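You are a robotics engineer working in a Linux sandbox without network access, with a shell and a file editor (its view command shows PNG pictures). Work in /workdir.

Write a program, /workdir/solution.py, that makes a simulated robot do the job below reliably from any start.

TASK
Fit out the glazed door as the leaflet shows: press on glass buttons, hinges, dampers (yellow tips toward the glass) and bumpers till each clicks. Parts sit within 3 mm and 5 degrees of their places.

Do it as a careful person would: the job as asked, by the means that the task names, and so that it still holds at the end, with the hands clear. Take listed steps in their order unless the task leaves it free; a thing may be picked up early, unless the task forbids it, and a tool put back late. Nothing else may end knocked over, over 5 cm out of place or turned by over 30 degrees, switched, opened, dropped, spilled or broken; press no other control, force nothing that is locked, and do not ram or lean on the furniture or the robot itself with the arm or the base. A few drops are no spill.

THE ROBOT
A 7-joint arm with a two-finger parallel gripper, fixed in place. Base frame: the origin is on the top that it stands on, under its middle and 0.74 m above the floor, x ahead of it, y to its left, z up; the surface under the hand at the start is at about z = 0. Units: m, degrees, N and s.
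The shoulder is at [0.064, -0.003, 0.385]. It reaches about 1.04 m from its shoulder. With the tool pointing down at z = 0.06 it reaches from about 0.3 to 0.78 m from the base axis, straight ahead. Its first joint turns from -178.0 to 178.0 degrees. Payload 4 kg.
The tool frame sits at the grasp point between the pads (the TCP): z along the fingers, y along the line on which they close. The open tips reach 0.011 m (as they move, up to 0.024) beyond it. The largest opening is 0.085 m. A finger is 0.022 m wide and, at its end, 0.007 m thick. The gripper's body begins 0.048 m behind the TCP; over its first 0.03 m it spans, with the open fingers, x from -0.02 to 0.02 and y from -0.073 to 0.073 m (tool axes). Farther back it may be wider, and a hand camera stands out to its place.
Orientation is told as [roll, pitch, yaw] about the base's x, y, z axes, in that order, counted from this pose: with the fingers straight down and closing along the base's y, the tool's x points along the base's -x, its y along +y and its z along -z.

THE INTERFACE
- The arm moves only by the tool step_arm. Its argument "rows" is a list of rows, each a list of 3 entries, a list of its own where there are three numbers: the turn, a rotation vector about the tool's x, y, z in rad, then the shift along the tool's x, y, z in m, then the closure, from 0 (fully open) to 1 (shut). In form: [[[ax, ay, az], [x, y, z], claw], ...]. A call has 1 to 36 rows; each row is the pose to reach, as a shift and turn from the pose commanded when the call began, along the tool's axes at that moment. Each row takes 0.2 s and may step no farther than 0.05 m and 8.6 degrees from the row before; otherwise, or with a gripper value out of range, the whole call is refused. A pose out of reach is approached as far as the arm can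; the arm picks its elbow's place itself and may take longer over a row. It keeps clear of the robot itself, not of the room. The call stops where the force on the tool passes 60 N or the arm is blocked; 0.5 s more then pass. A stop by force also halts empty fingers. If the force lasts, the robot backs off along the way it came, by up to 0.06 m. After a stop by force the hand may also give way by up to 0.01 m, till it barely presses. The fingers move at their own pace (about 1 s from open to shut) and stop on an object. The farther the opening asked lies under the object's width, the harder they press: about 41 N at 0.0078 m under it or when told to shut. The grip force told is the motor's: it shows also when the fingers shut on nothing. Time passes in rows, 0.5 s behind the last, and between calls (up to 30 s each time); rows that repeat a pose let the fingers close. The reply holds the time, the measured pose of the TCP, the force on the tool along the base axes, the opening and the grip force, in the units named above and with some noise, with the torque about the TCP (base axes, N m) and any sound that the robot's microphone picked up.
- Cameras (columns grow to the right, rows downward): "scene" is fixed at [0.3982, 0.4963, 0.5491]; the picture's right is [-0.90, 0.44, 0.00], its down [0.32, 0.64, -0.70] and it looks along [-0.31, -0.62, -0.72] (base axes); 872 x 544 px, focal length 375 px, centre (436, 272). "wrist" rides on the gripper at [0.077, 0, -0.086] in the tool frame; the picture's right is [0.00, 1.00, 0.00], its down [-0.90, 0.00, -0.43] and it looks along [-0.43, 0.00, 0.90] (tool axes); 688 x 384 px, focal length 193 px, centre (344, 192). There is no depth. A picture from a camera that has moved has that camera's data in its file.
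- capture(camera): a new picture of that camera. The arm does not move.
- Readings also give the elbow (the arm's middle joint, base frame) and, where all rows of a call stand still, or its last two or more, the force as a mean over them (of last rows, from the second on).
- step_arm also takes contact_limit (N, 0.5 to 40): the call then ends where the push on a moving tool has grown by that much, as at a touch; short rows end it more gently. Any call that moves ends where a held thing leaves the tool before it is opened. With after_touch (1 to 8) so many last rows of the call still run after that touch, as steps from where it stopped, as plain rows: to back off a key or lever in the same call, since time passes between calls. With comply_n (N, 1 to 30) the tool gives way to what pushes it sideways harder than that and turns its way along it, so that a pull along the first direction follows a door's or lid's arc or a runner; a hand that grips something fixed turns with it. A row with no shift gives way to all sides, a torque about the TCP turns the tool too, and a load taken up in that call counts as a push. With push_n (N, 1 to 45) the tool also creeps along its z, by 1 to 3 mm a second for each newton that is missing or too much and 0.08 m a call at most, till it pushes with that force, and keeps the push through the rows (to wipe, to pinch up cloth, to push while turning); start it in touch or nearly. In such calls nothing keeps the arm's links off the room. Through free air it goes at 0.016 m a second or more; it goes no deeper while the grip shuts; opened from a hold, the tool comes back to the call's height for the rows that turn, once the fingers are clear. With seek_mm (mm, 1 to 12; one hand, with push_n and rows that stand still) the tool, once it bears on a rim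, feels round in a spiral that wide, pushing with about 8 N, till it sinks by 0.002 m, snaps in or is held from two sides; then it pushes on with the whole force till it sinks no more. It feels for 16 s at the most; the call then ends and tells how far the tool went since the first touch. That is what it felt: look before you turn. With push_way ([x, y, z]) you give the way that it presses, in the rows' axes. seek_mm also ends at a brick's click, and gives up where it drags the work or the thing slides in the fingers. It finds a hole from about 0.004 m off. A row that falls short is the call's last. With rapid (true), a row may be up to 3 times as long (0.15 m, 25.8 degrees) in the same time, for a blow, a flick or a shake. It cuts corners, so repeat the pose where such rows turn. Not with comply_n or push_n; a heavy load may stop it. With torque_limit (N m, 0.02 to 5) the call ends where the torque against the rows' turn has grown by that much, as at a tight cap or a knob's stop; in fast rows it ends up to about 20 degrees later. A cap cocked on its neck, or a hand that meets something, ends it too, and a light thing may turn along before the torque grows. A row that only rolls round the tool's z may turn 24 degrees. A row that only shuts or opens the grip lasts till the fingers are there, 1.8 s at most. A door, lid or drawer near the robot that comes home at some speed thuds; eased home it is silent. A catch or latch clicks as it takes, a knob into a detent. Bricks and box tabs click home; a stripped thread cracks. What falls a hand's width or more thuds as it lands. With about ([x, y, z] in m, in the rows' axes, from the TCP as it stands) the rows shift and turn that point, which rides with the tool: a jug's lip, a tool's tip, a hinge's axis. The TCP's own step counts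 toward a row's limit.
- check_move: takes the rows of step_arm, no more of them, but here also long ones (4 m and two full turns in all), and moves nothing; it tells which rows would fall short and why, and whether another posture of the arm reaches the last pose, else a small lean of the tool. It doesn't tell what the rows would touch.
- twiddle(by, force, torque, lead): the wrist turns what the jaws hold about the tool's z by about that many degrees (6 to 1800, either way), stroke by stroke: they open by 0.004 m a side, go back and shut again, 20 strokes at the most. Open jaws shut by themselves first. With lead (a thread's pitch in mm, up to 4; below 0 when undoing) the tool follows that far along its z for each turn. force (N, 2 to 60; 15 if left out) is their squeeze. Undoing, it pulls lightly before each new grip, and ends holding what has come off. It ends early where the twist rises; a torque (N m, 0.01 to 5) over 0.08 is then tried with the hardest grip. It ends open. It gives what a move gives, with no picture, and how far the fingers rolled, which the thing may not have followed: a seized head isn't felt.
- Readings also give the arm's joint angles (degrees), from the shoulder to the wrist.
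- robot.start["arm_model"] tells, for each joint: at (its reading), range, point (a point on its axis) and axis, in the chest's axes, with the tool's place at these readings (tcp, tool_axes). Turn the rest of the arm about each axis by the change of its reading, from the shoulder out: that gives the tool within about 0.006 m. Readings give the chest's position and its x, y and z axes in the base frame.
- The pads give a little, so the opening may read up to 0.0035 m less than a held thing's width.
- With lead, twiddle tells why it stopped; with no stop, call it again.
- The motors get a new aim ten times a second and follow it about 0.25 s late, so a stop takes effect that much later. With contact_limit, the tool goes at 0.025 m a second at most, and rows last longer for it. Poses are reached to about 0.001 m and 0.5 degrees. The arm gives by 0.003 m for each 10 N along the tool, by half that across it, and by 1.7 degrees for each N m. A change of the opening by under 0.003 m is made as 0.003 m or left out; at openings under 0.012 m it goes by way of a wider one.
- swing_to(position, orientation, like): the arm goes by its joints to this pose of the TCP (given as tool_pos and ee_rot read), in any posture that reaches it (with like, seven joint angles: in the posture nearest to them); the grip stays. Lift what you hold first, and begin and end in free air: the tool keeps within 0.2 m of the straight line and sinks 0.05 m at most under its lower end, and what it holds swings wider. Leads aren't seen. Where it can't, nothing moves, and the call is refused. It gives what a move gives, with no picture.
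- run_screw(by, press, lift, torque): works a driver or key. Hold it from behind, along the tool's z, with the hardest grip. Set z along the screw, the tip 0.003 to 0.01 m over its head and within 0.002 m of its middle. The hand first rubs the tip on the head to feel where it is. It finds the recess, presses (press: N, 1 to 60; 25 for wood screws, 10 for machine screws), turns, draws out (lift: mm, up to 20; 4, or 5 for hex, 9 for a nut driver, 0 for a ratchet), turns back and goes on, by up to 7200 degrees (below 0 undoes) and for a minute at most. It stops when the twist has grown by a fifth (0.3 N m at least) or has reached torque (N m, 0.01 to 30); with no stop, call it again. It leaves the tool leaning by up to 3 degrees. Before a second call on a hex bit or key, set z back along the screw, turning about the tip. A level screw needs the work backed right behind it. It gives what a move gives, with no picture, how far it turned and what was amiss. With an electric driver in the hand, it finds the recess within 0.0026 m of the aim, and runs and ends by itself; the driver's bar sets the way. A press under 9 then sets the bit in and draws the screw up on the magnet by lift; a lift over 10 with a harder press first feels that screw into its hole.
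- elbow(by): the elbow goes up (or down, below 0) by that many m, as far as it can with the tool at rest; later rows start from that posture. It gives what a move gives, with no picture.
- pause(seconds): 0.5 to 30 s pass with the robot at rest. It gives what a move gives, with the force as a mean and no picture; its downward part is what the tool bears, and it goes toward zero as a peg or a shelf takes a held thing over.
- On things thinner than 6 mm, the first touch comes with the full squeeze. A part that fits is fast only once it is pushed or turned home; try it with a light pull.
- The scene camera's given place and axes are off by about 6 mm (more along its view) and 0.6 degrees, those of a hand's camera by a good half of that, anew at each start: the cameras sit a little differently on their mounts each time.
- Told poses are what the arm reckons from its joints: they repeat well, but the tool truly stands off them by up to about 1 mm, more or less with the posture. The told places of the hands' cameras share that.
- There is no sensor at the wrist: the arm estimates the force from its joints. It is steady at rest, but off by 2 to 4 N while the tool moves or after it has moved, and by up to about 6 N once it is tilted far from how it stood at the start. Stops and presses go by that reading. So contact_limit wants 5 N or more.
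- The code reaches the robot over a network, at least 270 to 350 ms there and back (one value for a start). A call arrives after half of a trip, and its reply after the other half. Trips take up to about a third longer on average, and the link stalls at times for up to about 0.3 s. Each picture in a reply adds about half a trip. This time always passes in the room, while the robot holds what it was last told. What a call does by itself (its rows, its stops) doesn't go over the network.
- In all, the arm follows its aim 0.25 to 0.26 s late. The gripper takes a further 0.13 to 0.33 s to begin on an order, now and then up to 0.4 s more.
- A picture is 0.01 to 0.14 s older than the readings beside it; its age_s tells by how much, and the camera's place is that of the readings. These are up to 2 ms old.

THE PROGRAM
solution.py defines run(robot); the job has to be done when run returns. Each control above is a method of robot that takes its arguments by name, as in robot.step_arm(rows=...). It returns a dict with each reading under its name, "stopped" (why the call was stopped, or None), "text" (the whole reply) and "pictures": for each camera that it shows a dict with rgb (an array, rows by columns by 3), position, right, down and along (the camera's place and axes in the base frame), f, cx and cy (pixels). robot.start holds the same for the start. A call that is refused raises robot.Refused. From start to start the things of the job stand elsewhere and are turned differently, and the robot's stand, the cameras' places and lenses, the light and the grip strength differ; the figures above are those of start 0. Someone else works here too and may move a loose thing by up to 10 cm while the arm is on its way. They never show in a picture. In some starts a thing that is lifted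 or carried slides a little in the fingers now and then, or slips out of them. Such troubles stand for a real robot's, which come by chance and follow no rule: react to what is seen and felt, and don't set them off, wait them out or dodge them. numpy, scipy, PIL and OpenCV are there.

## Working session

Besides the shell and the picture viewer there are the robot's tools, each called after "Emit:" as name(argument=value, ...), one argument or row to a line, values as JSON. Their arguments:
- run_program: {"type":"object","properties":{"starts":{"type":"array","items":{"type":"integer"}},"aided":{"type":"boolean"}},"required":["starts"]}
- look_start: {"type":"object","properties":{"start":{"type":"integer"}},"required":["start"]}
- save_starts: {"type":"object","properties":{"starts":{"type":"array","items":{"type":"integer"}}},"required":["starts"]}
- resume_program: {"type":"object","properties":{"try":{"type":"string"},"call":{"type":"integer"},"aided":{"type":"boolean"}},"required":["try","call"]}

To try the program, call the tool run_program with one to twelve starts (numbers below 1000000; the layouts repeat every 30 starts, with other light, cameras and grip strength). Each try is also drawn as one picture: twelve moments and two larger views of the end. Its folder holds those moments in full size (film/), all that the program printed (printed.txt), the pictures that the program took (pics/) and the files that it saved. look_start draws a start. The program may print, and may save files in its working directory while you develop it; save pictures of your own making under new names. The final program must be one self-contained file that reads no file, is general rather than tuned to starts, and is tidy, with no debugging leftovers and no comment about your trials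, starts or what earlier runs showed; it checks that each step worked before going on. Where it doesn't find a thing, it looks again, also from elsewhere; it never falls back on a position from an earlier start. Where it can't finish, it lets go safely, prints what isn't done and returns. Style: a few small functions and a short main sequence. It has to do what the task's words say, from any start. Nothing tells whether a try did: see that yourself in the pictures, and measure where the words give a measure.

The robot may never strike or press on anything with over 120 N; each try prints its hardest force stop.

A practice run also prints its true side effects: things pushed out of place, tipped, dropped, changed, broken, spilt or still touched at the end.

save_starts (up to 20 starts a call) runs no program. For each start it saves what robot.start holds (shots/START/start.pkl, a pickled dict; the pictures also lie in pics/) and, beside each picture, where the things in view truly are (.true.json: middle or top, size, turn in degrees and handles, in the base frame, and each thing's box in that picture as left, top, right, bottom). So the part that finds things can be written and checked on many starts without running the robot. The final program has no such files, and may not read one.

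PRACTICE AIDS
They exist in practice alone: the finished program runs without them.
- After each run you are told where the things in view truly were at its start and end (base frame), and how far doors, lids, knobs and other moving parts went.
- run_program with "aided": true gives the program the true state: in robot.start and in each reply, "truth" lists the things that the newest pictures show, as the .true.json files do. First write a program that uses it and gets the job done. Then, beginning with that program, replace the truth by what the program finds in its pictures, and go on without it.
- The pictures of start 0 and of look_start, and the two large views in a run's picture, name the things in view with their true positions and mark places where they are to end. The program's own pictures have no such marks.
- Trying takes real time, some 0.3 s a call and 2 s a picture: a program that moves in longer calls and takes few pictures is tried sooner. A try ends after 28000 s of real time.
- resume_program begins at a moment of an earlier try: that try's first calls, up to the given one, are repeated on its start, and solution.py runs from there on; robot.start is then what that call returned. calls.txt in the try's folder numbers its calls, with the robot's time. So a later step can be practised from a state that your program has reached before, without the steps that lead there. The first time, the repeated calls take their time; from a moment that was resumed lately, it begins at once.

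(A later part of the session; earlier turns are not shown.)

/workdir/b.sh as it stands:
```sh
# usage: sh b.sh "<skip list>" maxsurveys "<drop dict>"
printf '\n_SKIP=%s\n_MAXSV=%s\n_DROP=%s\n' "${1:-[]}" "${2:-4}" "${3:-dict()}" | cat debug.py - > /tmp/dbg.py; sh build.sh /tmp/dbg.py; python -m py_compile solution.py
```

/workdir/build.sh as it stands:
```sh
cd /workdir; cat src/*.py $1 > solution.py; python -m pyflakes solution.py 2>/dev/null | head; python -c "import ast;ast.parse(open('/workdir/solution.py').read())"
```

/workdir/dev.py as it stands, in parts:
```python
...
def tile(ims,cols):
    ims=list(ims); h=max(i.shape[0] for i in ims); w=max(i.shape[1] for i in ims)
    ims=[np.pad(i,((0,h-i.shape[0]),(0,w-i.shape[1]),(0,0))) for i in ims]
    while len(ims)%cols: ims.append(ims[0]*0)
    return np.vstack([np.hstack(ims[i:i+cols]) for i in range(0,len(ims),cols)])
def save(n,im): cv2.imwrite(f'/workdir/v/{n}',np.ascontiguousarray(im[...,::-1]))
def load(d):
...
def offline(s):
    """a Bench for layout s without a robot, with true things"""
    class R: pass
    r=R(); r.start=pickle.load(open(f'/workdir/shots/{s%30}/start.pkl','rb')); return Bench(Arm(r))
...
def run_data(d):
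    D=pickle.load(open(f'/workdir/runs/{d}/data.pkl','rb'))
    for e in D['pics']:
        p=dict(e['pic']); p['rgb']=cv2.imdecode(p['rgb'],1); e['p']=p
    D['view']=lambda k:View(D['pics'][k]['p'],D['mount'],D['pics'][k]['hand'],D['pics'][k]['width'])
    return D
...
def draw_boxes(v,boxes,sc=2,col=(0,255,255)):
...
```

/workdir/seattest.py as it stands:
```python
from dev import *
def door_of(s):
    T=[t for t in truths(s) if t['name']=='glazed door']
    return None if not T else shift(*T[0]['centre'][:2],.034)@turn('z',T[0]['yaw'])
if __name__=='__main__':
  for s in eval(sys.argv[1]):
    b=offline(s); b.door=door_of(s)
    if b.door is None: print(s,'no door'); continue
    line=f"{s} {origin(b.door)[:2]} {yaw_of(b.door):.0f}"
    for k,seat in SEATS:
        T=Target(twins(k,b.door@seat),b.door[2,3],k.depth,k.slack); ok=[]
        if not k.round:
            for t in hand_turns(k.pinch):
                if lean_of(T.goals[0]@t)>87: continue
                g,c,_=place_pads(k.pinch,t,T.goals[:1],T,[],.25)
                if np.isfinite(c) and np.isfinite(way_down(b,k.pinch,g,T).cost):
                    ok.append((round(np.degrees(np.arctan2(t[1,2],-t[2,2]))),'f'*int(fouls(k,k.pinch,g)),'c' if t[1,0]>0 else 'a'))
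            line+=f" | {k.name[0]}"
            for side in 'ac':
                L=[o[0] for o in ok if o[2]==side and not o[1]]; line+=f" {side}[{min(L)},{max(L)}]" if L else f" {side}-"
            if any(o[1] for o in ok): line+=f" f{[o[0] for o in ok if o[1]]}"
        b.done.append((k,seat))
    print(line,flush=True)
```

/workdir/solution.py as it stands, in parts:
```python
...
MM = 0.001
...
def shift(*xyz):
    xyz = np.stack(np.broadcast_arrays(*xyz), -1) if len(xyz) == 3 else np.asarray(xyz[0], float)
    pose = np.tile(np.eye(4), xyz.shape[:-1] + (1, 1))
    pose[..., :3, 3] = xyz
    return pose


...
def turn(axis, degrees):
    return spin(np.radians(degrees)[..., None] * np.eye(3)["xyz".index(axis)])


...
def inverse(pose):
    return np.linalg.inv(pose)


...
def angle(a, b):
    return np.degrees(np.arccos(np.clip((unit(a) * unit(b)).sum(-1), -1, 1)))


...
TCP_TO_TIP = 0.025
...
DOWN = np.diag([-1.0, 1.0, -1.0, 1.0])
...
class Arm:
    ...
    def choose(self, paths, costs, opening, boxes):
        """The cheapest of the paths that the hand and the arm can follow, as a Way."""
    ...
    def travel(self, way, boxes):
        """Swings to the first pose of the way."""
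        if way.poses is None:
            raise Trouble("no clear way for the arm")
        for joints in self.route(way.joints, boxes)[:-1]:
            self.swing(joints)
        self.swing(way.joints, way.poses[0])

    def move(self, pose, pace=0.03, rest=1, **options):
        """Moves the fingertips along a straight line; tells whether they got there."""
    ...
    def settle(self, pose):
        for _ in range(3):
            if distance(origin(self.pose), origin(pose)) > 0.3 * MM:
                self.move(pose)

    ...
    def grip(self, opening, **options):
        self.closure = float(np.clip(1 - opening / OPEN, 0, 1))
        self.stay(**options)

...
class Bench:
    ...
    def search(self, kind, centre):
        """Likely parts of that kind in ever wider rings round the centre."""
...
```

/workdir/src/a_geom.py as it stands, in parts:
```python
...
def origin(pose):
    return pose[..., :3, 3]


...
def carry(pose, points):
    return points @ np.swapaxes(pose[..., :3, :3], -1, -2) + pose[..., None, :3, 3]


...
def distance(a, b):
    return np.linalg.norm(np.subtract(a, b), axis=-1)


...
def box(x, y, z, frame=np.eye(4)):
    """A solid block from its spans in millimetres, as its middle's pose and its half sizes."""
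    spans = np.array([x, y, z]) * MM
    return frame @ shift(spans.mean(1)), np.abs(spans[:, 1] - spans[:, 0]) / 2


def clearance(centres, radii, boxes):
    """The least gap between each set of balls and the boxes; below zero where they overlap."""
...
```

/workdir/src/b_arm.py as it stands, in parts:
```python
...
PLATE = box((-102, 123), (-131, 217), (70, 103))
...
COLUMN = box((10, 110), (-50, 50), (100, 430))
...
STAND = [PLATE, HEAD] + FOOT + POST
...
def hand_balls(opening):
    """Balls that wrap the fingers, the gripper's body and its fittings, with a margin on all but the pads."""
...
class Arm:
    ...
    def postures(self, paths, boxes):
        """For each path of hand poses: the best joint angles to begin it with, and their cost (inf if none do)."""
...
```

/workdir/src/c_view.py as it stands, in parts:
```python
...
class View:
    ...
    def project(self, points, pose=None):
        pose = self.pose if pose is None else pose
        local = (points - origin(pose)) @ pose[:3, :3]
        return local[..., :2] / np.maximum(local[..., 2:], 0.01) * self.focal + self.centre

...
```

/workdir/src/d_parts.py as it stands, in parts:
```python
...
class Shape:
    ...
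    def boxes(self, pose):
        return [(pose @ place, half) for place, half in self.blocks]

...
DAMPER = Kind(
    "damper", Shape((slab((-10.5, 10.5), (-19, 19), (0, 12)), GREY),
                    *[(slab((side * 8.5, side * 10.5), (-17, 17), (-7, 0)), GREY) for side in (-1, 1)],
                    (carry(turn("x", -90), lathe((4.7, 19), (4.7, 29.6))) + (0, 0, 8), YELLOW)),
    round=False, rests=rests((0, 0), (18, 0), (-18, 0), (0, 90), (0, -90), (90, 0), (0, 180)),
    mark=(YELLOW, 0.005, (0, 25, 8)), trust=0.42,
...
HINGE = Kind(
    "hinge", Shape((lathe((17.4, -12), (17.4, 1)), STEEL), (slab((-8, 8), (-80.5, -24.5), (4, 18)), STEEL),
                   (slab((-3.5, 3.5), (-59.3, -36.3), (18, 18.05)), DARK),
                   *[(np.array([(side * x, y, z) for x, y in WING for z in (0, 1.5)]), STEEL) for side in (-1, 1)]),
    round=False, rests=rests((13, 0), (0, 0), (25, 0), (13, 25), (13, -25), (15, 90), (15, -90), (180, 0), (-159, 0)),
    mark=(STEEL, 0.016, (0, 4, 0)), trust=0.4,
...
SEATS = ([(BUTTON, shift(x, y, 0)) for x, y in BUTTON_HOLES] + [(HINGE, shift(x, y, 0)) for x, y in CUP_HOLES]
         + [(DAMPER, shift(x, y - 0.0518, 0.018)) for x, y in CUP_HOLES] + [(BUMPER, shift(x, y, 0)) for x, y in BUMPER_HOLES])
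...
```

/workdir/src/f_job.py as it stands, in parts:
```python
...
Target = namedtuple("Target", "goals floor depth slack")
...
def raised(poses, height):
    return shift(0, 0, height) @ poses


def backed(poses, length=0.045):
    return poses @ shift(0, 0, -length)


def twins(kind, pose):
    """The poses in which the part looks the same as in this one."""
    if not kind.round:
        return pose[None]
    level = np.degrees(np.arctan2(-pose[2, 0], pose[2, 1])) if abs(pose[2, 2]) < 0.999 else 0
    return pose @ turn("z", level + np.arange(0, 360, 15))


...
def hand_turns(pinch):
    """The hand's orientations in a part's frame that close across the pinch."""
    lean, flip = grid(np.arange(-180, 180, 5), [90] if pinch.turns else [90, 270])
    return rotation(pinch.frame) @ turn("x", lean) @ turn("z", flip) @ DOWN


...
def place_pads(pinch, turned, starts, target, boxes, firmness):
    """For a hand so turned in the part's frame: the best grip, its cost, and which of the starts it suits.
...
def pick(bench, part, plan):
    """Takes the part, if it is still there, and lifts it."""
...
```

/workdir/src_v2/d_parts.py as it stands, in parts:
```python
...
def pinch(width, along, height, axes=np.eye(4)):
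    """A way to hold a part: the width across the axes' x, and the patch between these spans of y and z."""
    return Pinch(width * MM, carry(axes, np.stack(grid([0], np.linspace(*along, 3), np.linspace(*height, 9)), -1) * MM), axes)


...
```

```bash
cd /workdir; export OMP_NUM_THREADS=1; cat > t.py <<'EOF'
from seattest import *
b=offline(17); b.door=door_of(17); b.done=SEATS[:5]; arm=b.arm
print(arm.limits.T)
for k,seat in (SEATS[5],SEATS[7]):
    T=Target(twins(k,b.door@seat),b.door[2,3],k.depth,k.slack)
    for t in hand_turns(k.pinch):
        a=round(np.degrees(np.arctan2(t[1,2],-t[2,2])))
        if not -80<=a<=-25: continue
        g,c,_=place_pads(k.pinch,t,T.goals[:1],T,[],.25)
        h=T.goals[0]@g; high=raised(h,k.depth+.005); P=np.stack([backed(high),high,h,backed(h)])
        C,R=hand_balls(k.pinch.opening); W=carry(P,C)
        gp=clearance(W[...,None,:],0,[PLATE])-R; i=np.unravel_index(gp.argmin(),gp.shape)
        print(k.name,a,'c' if t[1,0]>0 else 'a',round(c,1),(origin(g)*1e3).round(1),'plate',(gp.min(1)*1e3).round(),(C[i[1]]*1e3).round(),'stand',round(clearance(W,R,STAND[1:]+[COLUMN]).min()*1e3),'boxes',round(clearance(W,R,b.boxes()).min()*1e3,1),'post',arm.postures(P[None],b.boxes())[1].round(1))
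EOF
python t.py
```

```text
[[-175. -126. -175.    2. -175. -117. -175.]
 [ 175.  126.  175.  145.  175.  117.  175.]]
hinge -80 a 0.3 [ -0.  -48.3  11.9] plate [19. -5.  8. 20.] [ 10.  26. -17.] stand 64 boxes -38.5 post [inf]
hinge -80 c 0.3 [ -0.  -48.3  11.9] plate [19. -5.  8. 20.] [-10. -26. -17.] stand 64 boxes -41.2 post [inf]
hinge -75 a 0.4 [ -0.  -48.1  11.6] plate [18. -6.  6. 18.] [ 10.  26. -17.] stand 64 boxes -18.8 post [inf]
hinge -75 c 0.4 [ -0.  -48.1  11.6] plate [18. -6.  6. 18.] [-10. -26. -17.] stand 64 boxes -43.4 post [inf]
hinge -70 a 0.5 [ -0.  -49.5  11.7] plate [16. -8.  3. 16.] [ 10.  26. -17.] stand 61 boxes -17.9 post [1.]
hinge -70 c 0.5 [ -0.  -49.5  11.7] plate [16. -8.  3. 16.] [-10. -26. -17.] stand 61 boxes -41.0 post [0.8]
hinge -65 a 0.6 [ -0.  -49.9  11.2] plate [14. -9.  1. 14.] [ 10.  26. -17.] stand 60 boxes -7.1 post [1.]
hinge -65 c 0.6 [ -0.  -49.9  11.2] plate [14. -9.  1. 14.] [-10. -26. -17.] stand 60 boxes -34.8 post [0.8]
hinge -60 a 0.7 [ -0.  -47.3  10.5] plate [13. -8.  1. 13.] [ 10.  26. -17.] stand 62 boxes 3.6 post [1.]
hinge -60 c 0.7 [ -0.  -47.3  10.5] plate [13. -8.  1. 13.] [-10. -26. -17.] stand 62 boxes -22.1 post [0.8]
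hinge -55 a 0.8 [ -0.  -46.4  10.1] plate [12. -9.  0. 12.] [ 10.  26. -17.] stand 62 boxes 8.3 post [1.]
hinge -55 c 0.8 [ -0.  -46.4  10.1] plate [12. -9.  0. 12.] [-10. -26. -17.] stand 62 boxes -9.1 post [0.8]
hinge -50 a 0.9 [ -0.  -45.9   9.6] plate [ 10. -10.  -2.  10.] [ 10.  26. -17.] stand 62 boxes 8.3 post [1.]
hinge -50 c 0.9 [ -0.  -45.9   9.6] plate [ 10. -10.  -2.  10.] [-10. -26. -17.] stand 62 boxes 2.9 post [0.8]
hinge -45 a 0.9 [ -0.  -44.5   8.9] plate [  8. -10.  -4.   8.] [ 10.  26. -17.] stand 63 boxes 9.1 post [1.]
hinge -45 c 0.9 [ -0.  -44.5   8.9] plate [  8. -10.  -4.   8.] [-10. -26. -17.] stand 63 boxes 9.1 post [0.8]
hinge -40 a 0.9 [ -0.  -44.3   8.1] plate [  6. -10.  -7.   5.] [ 10.  26. -17.] stand 62 boxes 8.9 post [1.]
hinge -40 c 0.9 [ -0.  -44.3   8.1] plate [  6. -10.  -7.   5.] [-10. -26. -17.] stand 62 boxes 8.9 post [0.8]
hinge -35 a 0.8 [ -0.  -41.3   7.4] plate [ 6. -9. -8.  5.] [ 10.  26. -17.] stand 65 boxes 8.6 post [1.]
hinge -35 c 0.8 [ -0.  -41.3   7.4] plate [ 6. -9. -8.  5.] [-10. -26. -17.] stand 65 boxes 8.6 post [0.8]
hinge -30 a 0.7 [ -0.  -40.3   6.6] plate [  4.  -8. -11.   2.] [  8.  34. -64.] stand 65 boxes 7.8 post [1.1]
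hinge -30 c 0.7 [ -0.  -40.3   6.6] plate [  4.  -8. -11.   2.] [ -8. -34. -64.] stand 65 boxes 7.8 post [0.8]
hinge -25 a 0.6 [ -0.  -40.1   5.7] plate [  1. -11. -14.  -1.] [  8.  34. -64.] stand 64 boxes 6.4 post [1.1]
hinge -25 c 0.6 [ -0.  -40.1   5.7] plate [  1. -11. -14.  -1.] [ -8. -34. -64.] stand 65 boxes 6.4 post [0.9]
damper -80 a 0.2 [  0.  -12.3   3.8] plate [  6. -12.  -7.   6.] [ 10.  29. -27.] stand 49 boxes -19.9 post [inf]
damper -80 c 0.2 [  0.  -12.3   3.8] plate [  6. -12.  -7.   6.] [-10. -29. -27.] stand 49 boxes -43.1 post [inf]
damper -75 a 0.2 [  0.  -12.1   2.8] plate [  5. -12.  -8.   5.] [ 10.  29. -27.] stand 48 boxes -19.0 post [inf]
damper -75 c 0.2 [  0.  -12.1   2.8] plate [  5. -12.  -8.   5.] [-10. -29. -27.] stand 48 boxes -39.7 post [inf]
damper -70 a 0.2 [  0.  -11.7   1.7] plate [  4. -13.  -9.   4.] [ 10.  29. -27.] stand 47 boxes -9.8 post [1.]
damper -70 c 0.2 [  0.  -11.7   1.7] plate [  4. -13.  -9.   4.] [-10. -29. -27.] stand 47 boxes -39.4 post [0.8]
damper -65 a 0.2 [  0.  -10.9   0.9] plate [  2. -14. -10.   2.] [ 10.  29. -27.] stand 47 boxes 0.7 post [1.]
damper -65 c 0.2 [  0.  -10.9   0.9] plate [  2. -14. -10.   2.] [-10. -29. -27.] stand 47 boxes -27.0 post [0.8]
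damper -60 a 0.2 [  0.  -10.4  -0. ] plate [  1. -15. -11.   1.] [ 10.  29. -27.] stand 47 boxes 4.4 post [1.]
damper -60 c 0.2 [  0.  -10.4  -0. ] plate [  1. -15. -11.   1.] [-10. -29. -27.] stand 47 boxes -15.0 post [0.8]
damper -55 a 0.2 [ 0.  -9.4 -0.6] plate [ -1. -16. -13.  -1.] [ 10.  29. -27.] stand 47 boxes 4.3 post [1.]
damper -55 c 0.2 [ 0.  -9.4 -0.6] plate [ -1. -16. -13.  -1.] [-10. -29. -27.] stand 47 boxes -8.0 post [0.8]
damper -50 a 0.2 [ 0.  -8.8 -1.4] plate [ -2. -16. -14.  -3.] [ 10.  29. -27.] stand 47 boxes 4.1 post [1.]
damper -50 c 0.2 [ 0.  -8.8 -1.4] plate [ -2. -16. -14.  -3.] [-10. -29. -27.] stand 47 boxes 2.6 post [0.8]
damper -45 a 0.2 [ 0.  -8.1 -2.1] plate [ -3. -16. -16.  -5.] [  8.  36. -64.] stand 47 boxes 4.0 post [1.]
damper -45 c 0.2 [ 0.  -8.1 -2.1] plate [ -3. -16. -16.  -5.] [ -8. -36. -64.] stand 47 boxes 4.0 post [0.8]
damper -40 a 0.2 [ 0.  -7.1 -2.4] plate [ -2. -15. -18.  -7.] [  8.  28. -48.] stand 48 boxes 4.8 post [1.]
damper -40 c 0.2 [ 0.  -7.1 -2.4] plate [ -2. -15. -18.  -7.] [ -8. -28. -48.] stand 48 boxes 4.8 post [0.8]
damper -35 a 0.2 [ 0.  -6.3 -3. ] plate [ -2. -15. -20.  -8.] [  8.  28. -48.] stand 48 boxes 5.4 post [1.]
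damper -35 c 0.2 [ 0.  -6.3 -3. ] plate [ -2. -15. -20.  -8.] [ -8. -28. -48.] stand 48 boxes 5.4 post [0.8]
damper -30 a 0.2 [ 0.  -5.5 -3.5] plate [ -4. -15. -21. -10.] [  8.  28. -48.] stand 48 boxes 6.3 post [1.1]
damper -30 c 0.2 [ 0.  -5.5 -3.5] plate [ -4. -15. -21. -10.] [ -8. -28. -48.] stand 48 boxes 6.3 post [0.9]
damper -25 a 0.1 [ 0.  -4.4 -3.5] plate [ -2. -16. -20. -10.] [  8.  28. -48.] stand 49 boxes 7.8 post [1.1]
damper -25 c 0.1 [ 0.  -4.4 -3.5] plate [ -2. -16. -20. -10.] [ -8. -28. -48.] stand 49 boxes 7.8 post [1.]
```

```bash
cd /workdir; export OMP_NUM_THREADS=1; cat > t.py <<'EOF'
from dev import *
D=run_data('037_start10'); P=np.array([.125,.15,.07]); L=[]
for k,e in enumerate(D['pics']):
    p=e['p']; R=np.array([p['right'],p['down'],p['along']]); l=R@(P-p['position'])
    if l[2]>.05 and abs(l[0]/l[2])<1.5 and -.9<l[1]/l[2]<.1: L.append((round(float(np.linalg.norm(l)),2),k,np.round(p['position'],2).tolist()))
seen=[];pick=[]
for d,k,p in sorted(L):
    if all(distance(p,q)>.06 for q in seen): seen.append(p); pick.append(k); print(d,k,p)
B=STAND+[COLUMN]+HINGE.shape.boxes(D['door']@SEATS[5][1])[1:2]+DAMPER.shape.boxes(D['door']@SEATS[7][1])[:1]
ims=[]
for k in pick[:6]:
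    v=D['view'](k); v.rgb=np.clip(255*(v.rgb/255.)**.55,0,255).astype(np.uint8); im=draw_boxes(v,[PLATE]+B[-2:],3); u,w=(v.project(P)*3).astype(int); u=np.clip(u,320,im.shape[1]-320); w=np.clip(w,300,im.shape[0]-300); ims.append(im[w-300:w+300,u-320:u+320])
save('a.png',tile(ims,3))
EOF
python t.py
```

```text
0.18 102 [0.24, 0.19, 0.21]
0.21 23 [0.19, 0.11, 0.26]
0.21 194 [0.04, 0.31, 0.19]
0.26 109 [0.3, 0.05, 0.22]
0.28 112 [0.29, -0.01, 0.23]
0.28 202 [0.37, 0.06, 0.19]
0.4 19 [0.26, -0.17, 0.27]
0.46 93 [0.37, -0.24, 0.15]
0.48 305 [0.58, 0.06, 0.19]
```

View /workdir/v/a.png

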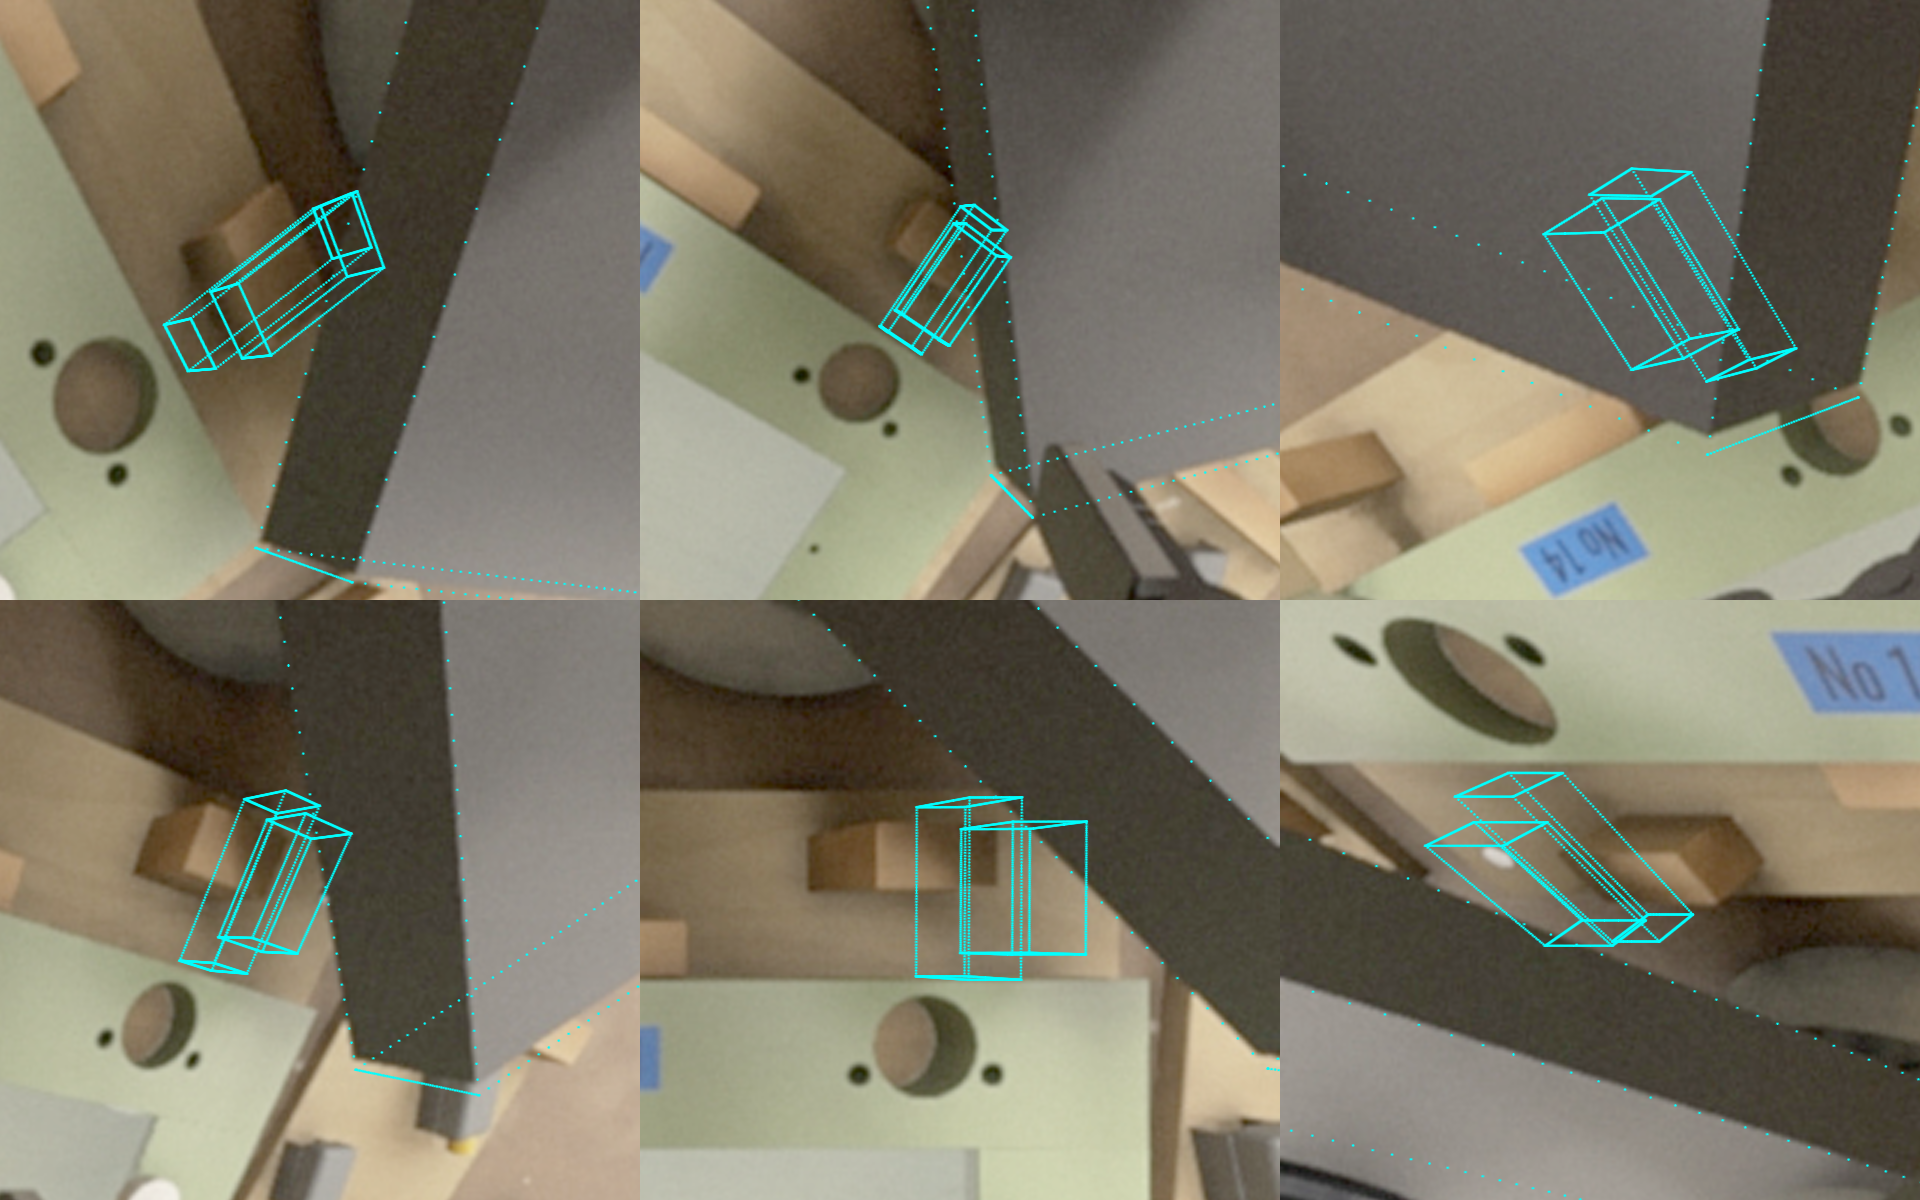

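```bash
cd /workdir; export OMP_NUM_THREADS=1; sh b.sh "[]" 1; python rs.py 037_start10 5 1520; cat >> solution.py <<'EOF'
def install(b,kind,seat):
    arm=b.arm
    def go(P,op):
        way=arm.choose(np.array([[P@turn('z',a)] for a in (0,180)]),np.zeros(2),op,b.boxes()); arm.grip(op); arm.travel(way,b.boxes()); return way.poses[0]
    def probe(P,d,tag):
        arm.move(P); arm.settle(P); arm.move(shift(np.array(d))@P,pace=.003,contact_limit=6)
        print(tag,origin(arm.pose).round(4),str(arm.reply['stopped'])[:60],arm.reply['force'],arm.reply['text'][-200:] if not arm.reply['stopped'] else '')
        arm.move(P)
    P=go(shift(.115,.18,.13)@turn('y',30)@DOWN,0)
    probe(shift(0,0,-.015)@P,(0,0,-.03),'top')
    arm.move(P); P=shift(.04,0,0)@P; arm.move(P)
    probe(shift(-.01,0,-.045)@P,(-.035,0,0),'side')
EOF
grep -n "" runs/037_start10/calls.txt | sed -n 710,721p
```

```text
710:710 1503.7 s swing_to
711:711 1505.7 s step_arm
712:712 1507.3 s step_arm
713:713 1507.7 s capture
714:714 1512.6 s swing_to
715:715 1514.2 s step_arm
716:716 1514.7 s capture
717:717 1517.0 s step_arm
718:718 1517.4 s capture
719:719 1519.6 s step_arm
720:720 1520.0 s capture
721:721 1531.1 s step_arm
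```

Emit:
resume_program(
  try="037_start10",
  call=24,
  aided=true,
)

```text
start 10: the program ran to its end; ended at 89 s after 20 calls; force stops 0; side effects: none; picture: runs/038_start10/film.png
truly, at the start (base frame, m): glass button middle [0.285, -0.221, 0.01], turned 124.0 degrees; glass button middle [0.514, -0.252, 0.01], turned -139.0 degrees; glass button middle [0.602, -0.152, 0.01], turned -129.0 degrees; glass button middle [0.416, -0.21, 0.01], turned 60.0 degrees; cup hinge middle [0.209, 0.453, 0.011], turned 151.0 degrees; cup hinge middle [-0.038, 0.515, 0.011], turned -166.0 degrees; clip-on damper middle [0.005, 0.338, 0.018], turned -17.0 degrees; clip-on damper middle [0.098, 0.325, 0.018], turned -33.0 degrees; door bumper middle [0.596, 0.039, 0.007], turned -23.0 degrees; door bumper middle [0.263, -0.167, 0.007], turned -123.0 degrees; peg block middle [0.526, -0.089, 0.009], turned -51.0 degrees
truly, at the end (base frame, m): glass button middle [0.285, -0.221, 0.01], turned 124.0 degrees; glass button middle [0.602, -0.152, 0.01], turned -129.0 degrees; cup hinge middle [0.209, 0.453, 0.011], turned 151.0 degrees; cup hinge middle [-0.038, 0.515, 0.011], turned -166.0 degrees; clip-on damper middle [0.005, 0.338, 0.018], turned -17.0 degrees; clip-on damper middle [0.098, 0.325, 0.018], turned -33.0 degrees; glazed door middle [0.325, 0.184, 0.025], turned -45.0 degrees; hinge board middle [0.034, 0.344, 0.012], turned -49.0 degrees; leaflet middle [0.49, 0.429, 0.133], turned -47.0 degrees
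top [0.115 0.18  0.105] None [0.0, 0.7, 0.7] dy; short by 0.005 m and 0.0 degrees)
joints allow a turn about the tool's z of: [230.0, -320.0]
chest position: [-0.0, -0.0002, 0.3848]
chest axes: [[1.0, 0.0, 0.0], [0.0, 1.0, 0.0], [0.0, 0.0, 1.0]]
side [0.131 0.18  0.085] None [0.2, 0.1, 0.1] 's body; short by 0.003 m and 0.0 degrees)
joints allow a turn about the tool's z of: [0.0, 0.0]
chest position: [-0.0, -0.0002, 0.3848]
chest axes: [[1.0, 0.0, 0.0], [0.0, 1.0, 0.0], [0.0, 0.0, 1.0]]
fitted 5 clicks 5 pops 0 real 26
```

```bash
cd /workdir; export OMP_NUM_THREADS=1; sh b.sh "[]" 1; python rs.py 037_start10 5 1520; cat >> solution.py <<'EOF'
def rows_to(arm,poses,claw):
    t=shift(0,0,-TCP_TO_TIP); R=[]
    for P in poses:
        d=inverse(arm.pose@t)@P@t; R.append([Rotation.from_matrix(d[:3,:3]).as_rotvec().tolist(),origin(d).tolist(),claw])
    return R
def install(b,kind,seat):
    arm=b.arm; S=b.door@SEATS[7][1]
    H=lambda lean,y,z,flip=90:S@shift(0,y*MM,z*MM)@turn('x',lean)@turn('z',flip)@DOWN
    way=arm.choose(np.array([[H(-45,50,40,f)] for f in (90,270)]),np.zeros(2),.021,b.boxes()); arm.grip(.021); arm.travel(way,b.boxes())
    flip=90 if angle(way.poses[0][:3,0],H(-45,50,40)[:3,0])<10 else 270
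    print('flip',flip,way.poses[0][:3,0])
    for claw in (arm.closure,1.0,0.5):
        r=arm.robot.check_move(rows=rows_to(arm,[H(-45,y,6,flip) for y in range(40,-11,-5)],claw)); print(claw,{k:v for k,v in r.items() if k!='pictures'})
EOF
```

```text
(no output)
```

Emit:
resume_program(
  try="037_start10",
  call=24,
  aided=true,
)

```text
start 10: the program ran to its end; ended at 75 s after 11 calls; force stops 0; side effects: none; picture: runs/039_start10/film.png
truly, at the start (base frame, m): glass button middle [0.285, -0.221, 0.01], turned 124.0 degrees; glass button middle [0.514, -0.252, 0.01], turned -139.0 degrees; glass button middle [0.602, -0.152, 0.01], turned -129.0 degrees; glass button middle [0.416, -0.21, 0.01], turned 60.0 degrees; cup hinge middle [0.209, 0.453, 0.011], turned 151.0 degrees; cup hinge middle [-0.038, 0.515, 0.011], turned -166.0 degrees; clip-on damper middle [0.005, 0.338, 0.018], turned -17.0 degrees; clip-on damper middle [0.098, 0.325, 0.018], turned -33.0 degrees; door bumper middle [0.596, 0.039, 0.007], turned -23.0 degrees; door bumper middle [0.263, -0.167, 0.007], turned -123.0 degrees; peg block middle [0.526, -0.089, 0.009], turned -51.0 degrees
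truly, at the end (base frame, m): glass button middle [0.285, -0.221, 0.01], turned 124.0 degrees; glass button middle [0.514, -0.252, 0.01], turned -139.0 degrees; glass button middle [0.416, -0.21, 0.01], turned 60.0 degrees; cup hinge middle [0.209, 0.453, 0.011], turned 151.0 degrees; cup hinge middle [-0.038, 0.515, 0.011], turned -166.0 degrees; clip-on damper middle [0.005, 0.338, 0.018], turned -17.0 degrees; clip-on damper middle [0.098, 0.325, 0.018], turned -33.0 degrees; door bumper middle [0.263, -0.167, 0.007], turned -123.0 degrees; glazed door middle [0.325, 0.184, 0.025], turned -45.0 degrees; hinge board middle [0.034, 0.344, 0.012], turned -49.0 degrees; leaflet middle [0.49, 0.429, 0.133], turned -47.0 degrees
9, 0.007], 'size': [0.014, 0.014, 0.018], 'yaw': -23.0, 'tilt': 90, 'foot_top_z': [0.0, 0.014]}, {'name': 'glazed door', 'centre': [0.325, 0.184, 0.025], 'size': [0.38, 0.28, 0.019], 'yaw': -45.0, 'tilt': 0, 'foot_top_z': [0.015, 0.034]}, {'name': 'hinge board', 'centre': [0.034, 0.344, 0.012], 'size': [0.15, 0.22, 0.024], 'yaw': -49.0, 'tilt': 0, 'foot_top_z': [0.0, 0.024]}, {'name': 'leaflet', 'centre': [0.49, 0.429, 0.133], 'size': [0.42, 0.193, 0.265], 'yaw': -47.0, 'tilt': 0, 'foot_top_z': [0.0, 0.265]}]}
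0.5 {'stopped': None, 'text': "would fall short: row 6, 7, 8, 9, 10, 11 (row 6: the arm would meet the robot's body; short by 0.004 m and 0.0 degrees; no clear posture reaches the last pose from here)", 'would fall short': "row 6, 7, 8, 9, 10, 11 (row 6: the arm would meet the robot's body; short by 0.004 m and 0.0 degrees; no clear posture reaches the last pose from here)", 'truth': [{'name': 'glass button', 'centre': [0.285, -0.221, 0.01], 'size': [0.026, 0.026, 0.02], 'yaw': 124.0, 'tilt': 0, 'foot_top_z': [0.0, 0.02]}, {'name': 'glass button', 'centre': [0.602, -0.152, 0.01], 'size': [0.026, 0.026, 0.02], 'yaw': -129.0, 'tilt': 180, 'foot_top_z': [0.0, 0.02]}, {'name': 'glass button', 'centre': [0.416, -0.21, 0.01], 'size': [0.026, 0.026, 0.02], 'yaw': 60.0, 'tilt': 0, 'foot_top_z': [0.0, 0.02]}, {'name': 'cup hinge', 'centre': [0.209, 0.453, 0.011], 'size': [0.062, 0.101, 0.03], 'yaw': 151.0, 'tilt': 13, 'foot_top_z': [-0.015, 0.037]}, {'name': 'cup hinge', 'centre': [-0.038, 0.515, 0.011], 'size': [0.062, 0.101, 0.03], 'yaw': -166.0, 'tilt': 13, 'foot_top_z': [-0.015, 0.037]}, {'name': 'clip-on damper', 'centre': [0.005, 0.338, 0.018], 'size': [0.022, 0.05, 0.02], 'yaw': -17.0, 'tilt': 0, 'foot_top_z': [0.008, 0.028]}, {'name': 'clip-on damper', 'centre': [0.098, 0.325, 0.018], 'size': [0.022, 0.05, 0.02], 'yaw': -33.0, 'tilt': 0, 'foot_top_z': [0.008, 0.028]}, {'name': 'door bumper', 'centre': [0.596, 0.039, 0.007], 'size': [0.014, 0.014, 0.018], 'yaw': -23.0, 'tilt': 90, 'foot_top_z': [0.0, 0.014]}, {'name': 'glazed door', 'centre': [0.325, 0.184, 0.025], 'size': [0.38, 0.28, 0.019], 'yaw': -45.0, 'tilt': 0, 'foot_top_z': [0.015, 0.034]}, {'name': 'hinge board', 'centre': [0.034, 0.344, 0.012], 'size': [0.15, 0.22, 0.024], 'yaw': -49.0, 'tilt': 0, 'foot_top_z': [0.0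, 0.024]}, {'name': 'leaflet', 'centre': [0.49, 0.429, 0.133], 'size': [0.42, 0.193, 0.265], 'yaw': -47.0, 'tilt': 0, 'foot_top_z': [0.0, 0.265]}]}
fitted 5 clicks 5 pops 0 real 7
```

```bash
cd /workdir; grep -o "^flip.*\|^[01]\.[0-9]* {'stopped': None, 'text': \"[^\"]*\"" runs/039_start10/printed.txt; python - <<'EOF'
s=open('solution.py').read(); i=s.index("    for claw in (arm.closure")
s=s[:i]+'''    import re
    out=[]
    for op,f in ((.021,flip),(.0094,flip),(.032,flip),(0,flip)):
      arm.grip(op)
      for lean in (-20,-35,-50,-65):
        arm.move(H(lean,50,25,f)); line=f'op {arm.width} lean {lean}:'
        for z in (-6,0,6,12,18,24):
            Y=list(range(40,-31,-2)); r=arm.robot.check_move(rows=rows_to(arm,[H(lean,y,z,f) for y in Y],arm.closure))
            m=re.search(r'\\(row (\\d+):',r['text']); y=Y[int(m[1])-2] if m else Y[-1]
            C,R=hand_balls(op); g=[clearance(carry(H(lean,v,z,f),C),R,[PLATE]) for v in Y]; mine=min([v for v,q in zip(Y,np.minimum.accumulate(g)) if q>0],default=99)
            line+=f' z{z}: {y} ({mine})'; out.append((op,H(lean,y,z,f),H(lean,y-2,z,f),bool(m)))
        print(line)
    pickle.dump(out,open('limits.pkl','wb'))
'''
open('solution.py','w').write(s)
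EOF
```

```text
flip 270 [ 0.5    0.5   -0.707]
0.7529411764705882 {'stopped': None, 'text': "would fall short: row 6, 7, 8, 9, 10, 11 (row 6: the arm would meet the robot's body; short by 0.004 m and 0.0 degrees; no clear posture reaches the last pose from here)"
1.0 {'stopped': None, 'text': "would fall short: row 6, 7, 8, 9, 10, 11 (row 6: the arm would meet the robot's body; short by 0.004 m and 0.0 degrees; no clear posture reaches the last pose from here)"
0.5 {'stopped': None, 'text': "would fall short: row 6, 7, 8, 9, 10, 11 (row 6: the arm would meet the robot's body; short by 0.004 m and 0.0 degrees; no clear posture reaches the last pose from here)"
```

Emit:
resume_program(
  try="037_start10",
  call=24,
  aided=true,
)

```text
start 10: the program ran to its end; ended at 150 s after 124 calls; force stops 0; side effects: none; picture: runs/040_start10/film.png
truly, at the start (base frame, m): glass button middle [0.285, -0.221, 0.01], turned 124.0 degrees; glass button middle [0.514, -0.252, 0.01], turned -139.0 degrees; glass button middle [0.602, -0.152, 0.01], turned -129.0 degrees; glass button middle [0.416, -0.21, 0.01], turned 60.0 degrees; cup hinge middle [0.209, 0.453, 0.011], turned 151.0 degrees; cup hinge middle [-0.038, 0.515, 0.011], turned -166.0 degrees; clip-on damper middle [0.005, 0.338, 0.018], turned -17.0 degrees; clip-on damper middle [0.098, 0.325, 0.018], turned -33.0 degrees; door bumper middle [0.596, 0.039, 0.007], turned -23.0 degrees; door bumper middle [0.263, -0.167, 0.007], turned -123.0 degrees; peg block middle [0.526, -0.089, 0.009], turned -51.0 degrees
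truly, at the end (base frame, m): glass button middle [0.285, -0.221, 0.01], turned 124.0 degrees; glass button middle [0.514, -0.252, 0.01], turned -139.0 degrees; glass button middle [0.602, -0.152, 0.01], turned -129.0 degrees; glass button middle [0.416, -0.21, 0.01], turned 60.0 degrees; cup hinge middle [0.209, 0.453, 0.011], turned 151.0 degrees; cup hinge middle [-0.038, 0.515, 0.011], turned -166.0 degrees; clip-on damper middle [0.005, 0.338, 0.018], turned -17.0 degrees; clip-on damper middle [0.098, 0.325, 0.018], turned -33.0 degrees; glazed door middle [0.325, 0.184, 0.025], turned -45.0 degrees; hinge board middle [0.034, 0.344, 0.012], turned -49.0 degrees; leaflet middle [0.49, 0.429, 0.133], turned -47.0 degrees
flip 270 [ 0.5    0.5   -0.707]
op 0.0206 lean -20: z-6: 32 (34) z0: 32 (30) z6: 24 (30) z12: 22 (32) z18: 22 (32) z24: 22 (32)
op 0.0206 lean -35: z-6: 18 (20) z0: 18 (22) z6: 18 (28) z12: 20 (28) z18: 20 (28) z24: 20 (28)
op 0.0206 lean -50: z-6: 8 (10) z0: 10 (18) z6: 16 (26) z12: 18 (26) z18: 18 (26) z24: 18 (26)
op 0.0206 lean -65: z-6: 0 (-2) z0: 4 (4) z6: 16 (22) z12: 16 (22) z18: 16 (22) z24: 16 (22)
op 0.0095 lean -20: z-6: 30 (28) z0: 26 (24) z6: 20 (24) z12: 18 (26) z18: 18 (26) z24: 18 (26)
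op 0.0095 lean -35: z-6: 14 (14) z0: 14 (16) z6: 14 (22) z12: 16 (22) z18: 16 (22) z24: 16 (22)
op 0.0095 lean -50: z-6: 2 (4) z0: 4 (12) z6: 12 (20) z12: 12 (20) z18: 12 (20) z24: 12 (20)
op 0.0095 lean -65: z-6: -8 (-8) z0: -2 (-2) z6: 10 (16) z12: 10 (16) z18: 10 (16) z24: 10 (16)
op 0.0315 lean -20: z-6: 36 (40) z0: 36 (36) z6: 28 (34) z12: 28 (36) z18: 28 (36) z24: 28 (36)
op 0.0315 lean -35: z-6: 24 (26) z0: 24 (28) z6: 24 (34) z12: 26 (34) z18: 26 (34) z24: 26 (34)
op 0.0315 lean -50: z-6: 12 (16) z0: 16 (24) z6: 22 (30) z12: 24 (30) z18: 22 (30) z24: 24 (30)
op 0.0315 lean -65: z-6: 2 (4) z0: 8 (10) z6: 20 (28) z12: 20 (28) z18: 20 (28) z24: 20 (28)
op 0.0 lean -20: z-6: 22 (24) z0: 20 (20) z6: 14 (18) z12: 10 (20) z18: 10 (20) z24: 10 (20)
op 0.0 lean -35: z-6: 10 (10) z0: 8 (12) z6: 8 (18) z12: 10 (18) z18: 8 (18) z24: 8 (18)
op 0.0 lean -50: z-6: -4 (4) z0: -4 (8) z6: 4 (14) z12: 6 (14) z18: 6 (14) z24: 6 (14)
op 0.0 lean -65: z-6: -14 (-8) z0: -8 (-6) z6: 4 (12) z12: 4 (12) z18: 4 (12) z24: 4 (12)
fitted 5 clicks 5 pops 0 real 56
```

```bash
cd /workdir; export OMP_NUM_THREADS=1; cat > t.py <<'EOF'
from dev import *
L=pickle.load(open('runs/040_start10/limits.pkl','rb')); res=[]
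for xe,zb,w,t,s in product((119,120,121,122),(69,70,71,72),(4,5,6,7,8),(12,13,14),(5.5,6.5,7.5)):
    P=box((-102,xe),(-131,217),(zb,103)); e=[]
    for op,a,b,m in L:
        h=op/2/MM; pts=np.array([(x,sd*(h+y),-z) for sd in(-1,1) for x,y,z in [(x,7.5,z) for x in np.linspace(-11,11,9) for z in (0,4,8,16,24,37)]+[(x,t,z) for x in (-w,0,w) for z in np.linspace(s,38,12)]])*MM
        e.append(clearance(carry((a+b)/2,pts),0,[P])*1e3)
    e=np.array(e); res.append((np.sqrt(np.mean(np.minimum(e**2,4))),xe,zb,w,t,s,e))
res.sort(key=lambda r:r[0])
for r in res[:6]: print(r[:6])
print(res[0][6].reshape(-1,6).round(1))
EOF
python t.py; grep -h -A14 "seen damper" runs/0{27,33,37}*/log.txt | grep -c "lowered"; grep -h "DONE damper" runs/0{27,33,37}*/log.txt | wc -l;  grep -A14 "seen damper" runs/033_start2/log.txt | cut -c1-150 | head -32
```

```text
(np.float64(1.3829750085109391), 119, 69, 8, 14, 7.5)
(np.float64(1.395089545024215), 119, 69, 8, 13, 7.5)
(np.float64(1.3952149669652891), 119, 69, 7, 14, 7.5)
(np.float64(1.3965746462875408), 119, 69, 8, 13, 6.5)
(np.float64(1.3967977043546824), 119, 69, 7, 14, 6.5)
(np.float64(1.400933692493299), 119, 69, 8, 14, 6.5)
[[ 9.1  7.6  0.9 -1.2 -1.2 -1.2]
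 [ 3.7  1.2 -1.  -0.9 -0.9 -0.9]
 [ 2.6  0.2 -0.  -1.  -1.  -1. ]
 [ 4.8  1.3  1.1 -0.7 -0.7 -0.7]
 [11.7  7.5  2.1  0.   0.   0. ]
 [ 4.9  2.5  0.3  0.4  0.4  0.4]
 [ 2.5  0.1  0.5 -1.1 -1.1 -1.1]
 [ 3.8  1.2  1.1 -0.8 -0.8 -0.8]
 [ 8.1  6.6 -0.2 -0.9 -0.9 -0.9]
 [ 4.1  1.6 -0.7 -0.6 -0.6 -0.6]
 [ 2.   0.6  0.3 -0.6 -2.  -0.6]
 [ 3.5  0.7  0.8 -1.7 -1.7 -1.7]
 [ 9.5  6.6  1.2 -2.3 -2.3 -2.3]
 [ 5.4  1.6 -0.7 -0.6 -2.  -2. ]
 [ 2.  -0.7 -1.1 -2.  -2.  -2. ]
 [ 3.5  0.7  0.8 -1.7 -1.7 -1.7]]
53
19
[630 c319 r373] seen damper [0.202 0.441 0.01 ] tilt 0 score 0.66 err [-0.6 -0.7 -0.4] true tilt 0 yaw 68.0
[630 c319 r374]   plan seat 1.6 room 0.005 leans 10 10 grip [ 0.  -1.   0.1]
[653 c331 r386]   held w 0.0224 top 0.108 err [ 0.4  0.3 -0.7] true tilt 0 yaw -45.0 my tilt 0
[662 c336 r392]   lowered [-0.6  1.4  0.5  0.5  0.2 -0.2] stopped in row 8: the force on
[663 c337 r394]   push 22  F 21.4 w 0.0224  snap [-0.3  1.4 -1.   0.2 -0.  -0.3]
[665 c338 r394]   open 8  F 0.4 w 0.0333   -3.0
[673 c343 r398]   door moved [ 0.  -1.  -0.2] [([0.0, -0.5], -0.19)]
[673 c343 r398] DONE damper
[686 c350 r412] seen damper [-0.01   0.378  0.018] tilt 0 score 0.69 err [ 1.2 -0.1 -0.3] true tilt 0 yaw -36.0
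[686 c350 r413]   plan seat 2.2 room 0.005 leans 25 25 grip [ 0.  -3.2 -0.8]
[722 c369 r430]   held w 0.0224 top 0.104 err [ 0.3 -0.3 -0.1] true tilt 0 yaw -45.0 my tilt 0
[730 c374 r435]   lowered [-0.1  1.2  0.5  0.3  0.2  0.1] None
[731 c375 r437]   push 22  F 20.7 w 0.0224  snap [ 0.2  1.9 -0.6  0.1 -0.1  0.1]
[733 c376 r437]   open 8  F -0.5 w 0.0333   -5.3
[748 c383 r444]   door moved [ 0.1 -0.2  0.1] [([-0.0, -0.7], -0.11)]
[748 c383 r444] DONE damper
[762 c391 r453] seen bumper [ 0.353 -0.277  0.007] tilt 90 score 0.69 err [-0.6 -0.3  0. ] true tilt 90 yaw 117.0
[762 c391 r457]   plan seat 6.0 room 0.005 leans 15 75 grip [-0.  -3.2  9.1]
[799 c407 r477]   held w 0.0132 top 0.08 err [ 0.  -0.3 -0.2] true tilt 1 yaw -77.0 my tilt 0
[807 c412 r482]   lowered [-0.  -0.6  2.  -0.1 -0.1 -0.1] None
[809 c413 r484]   push 22  F 23.0 w 0.014   [-0.6 -0.5  1.7 -1.1  0.5  0.5]
[810 c414 r485]   open 8  F 9.6 w 0.0255   0.1
[839 c426 r498]   door moved [ 0.1  0.1 -0.1] [([0.1, -0.7], -0.23)]
```

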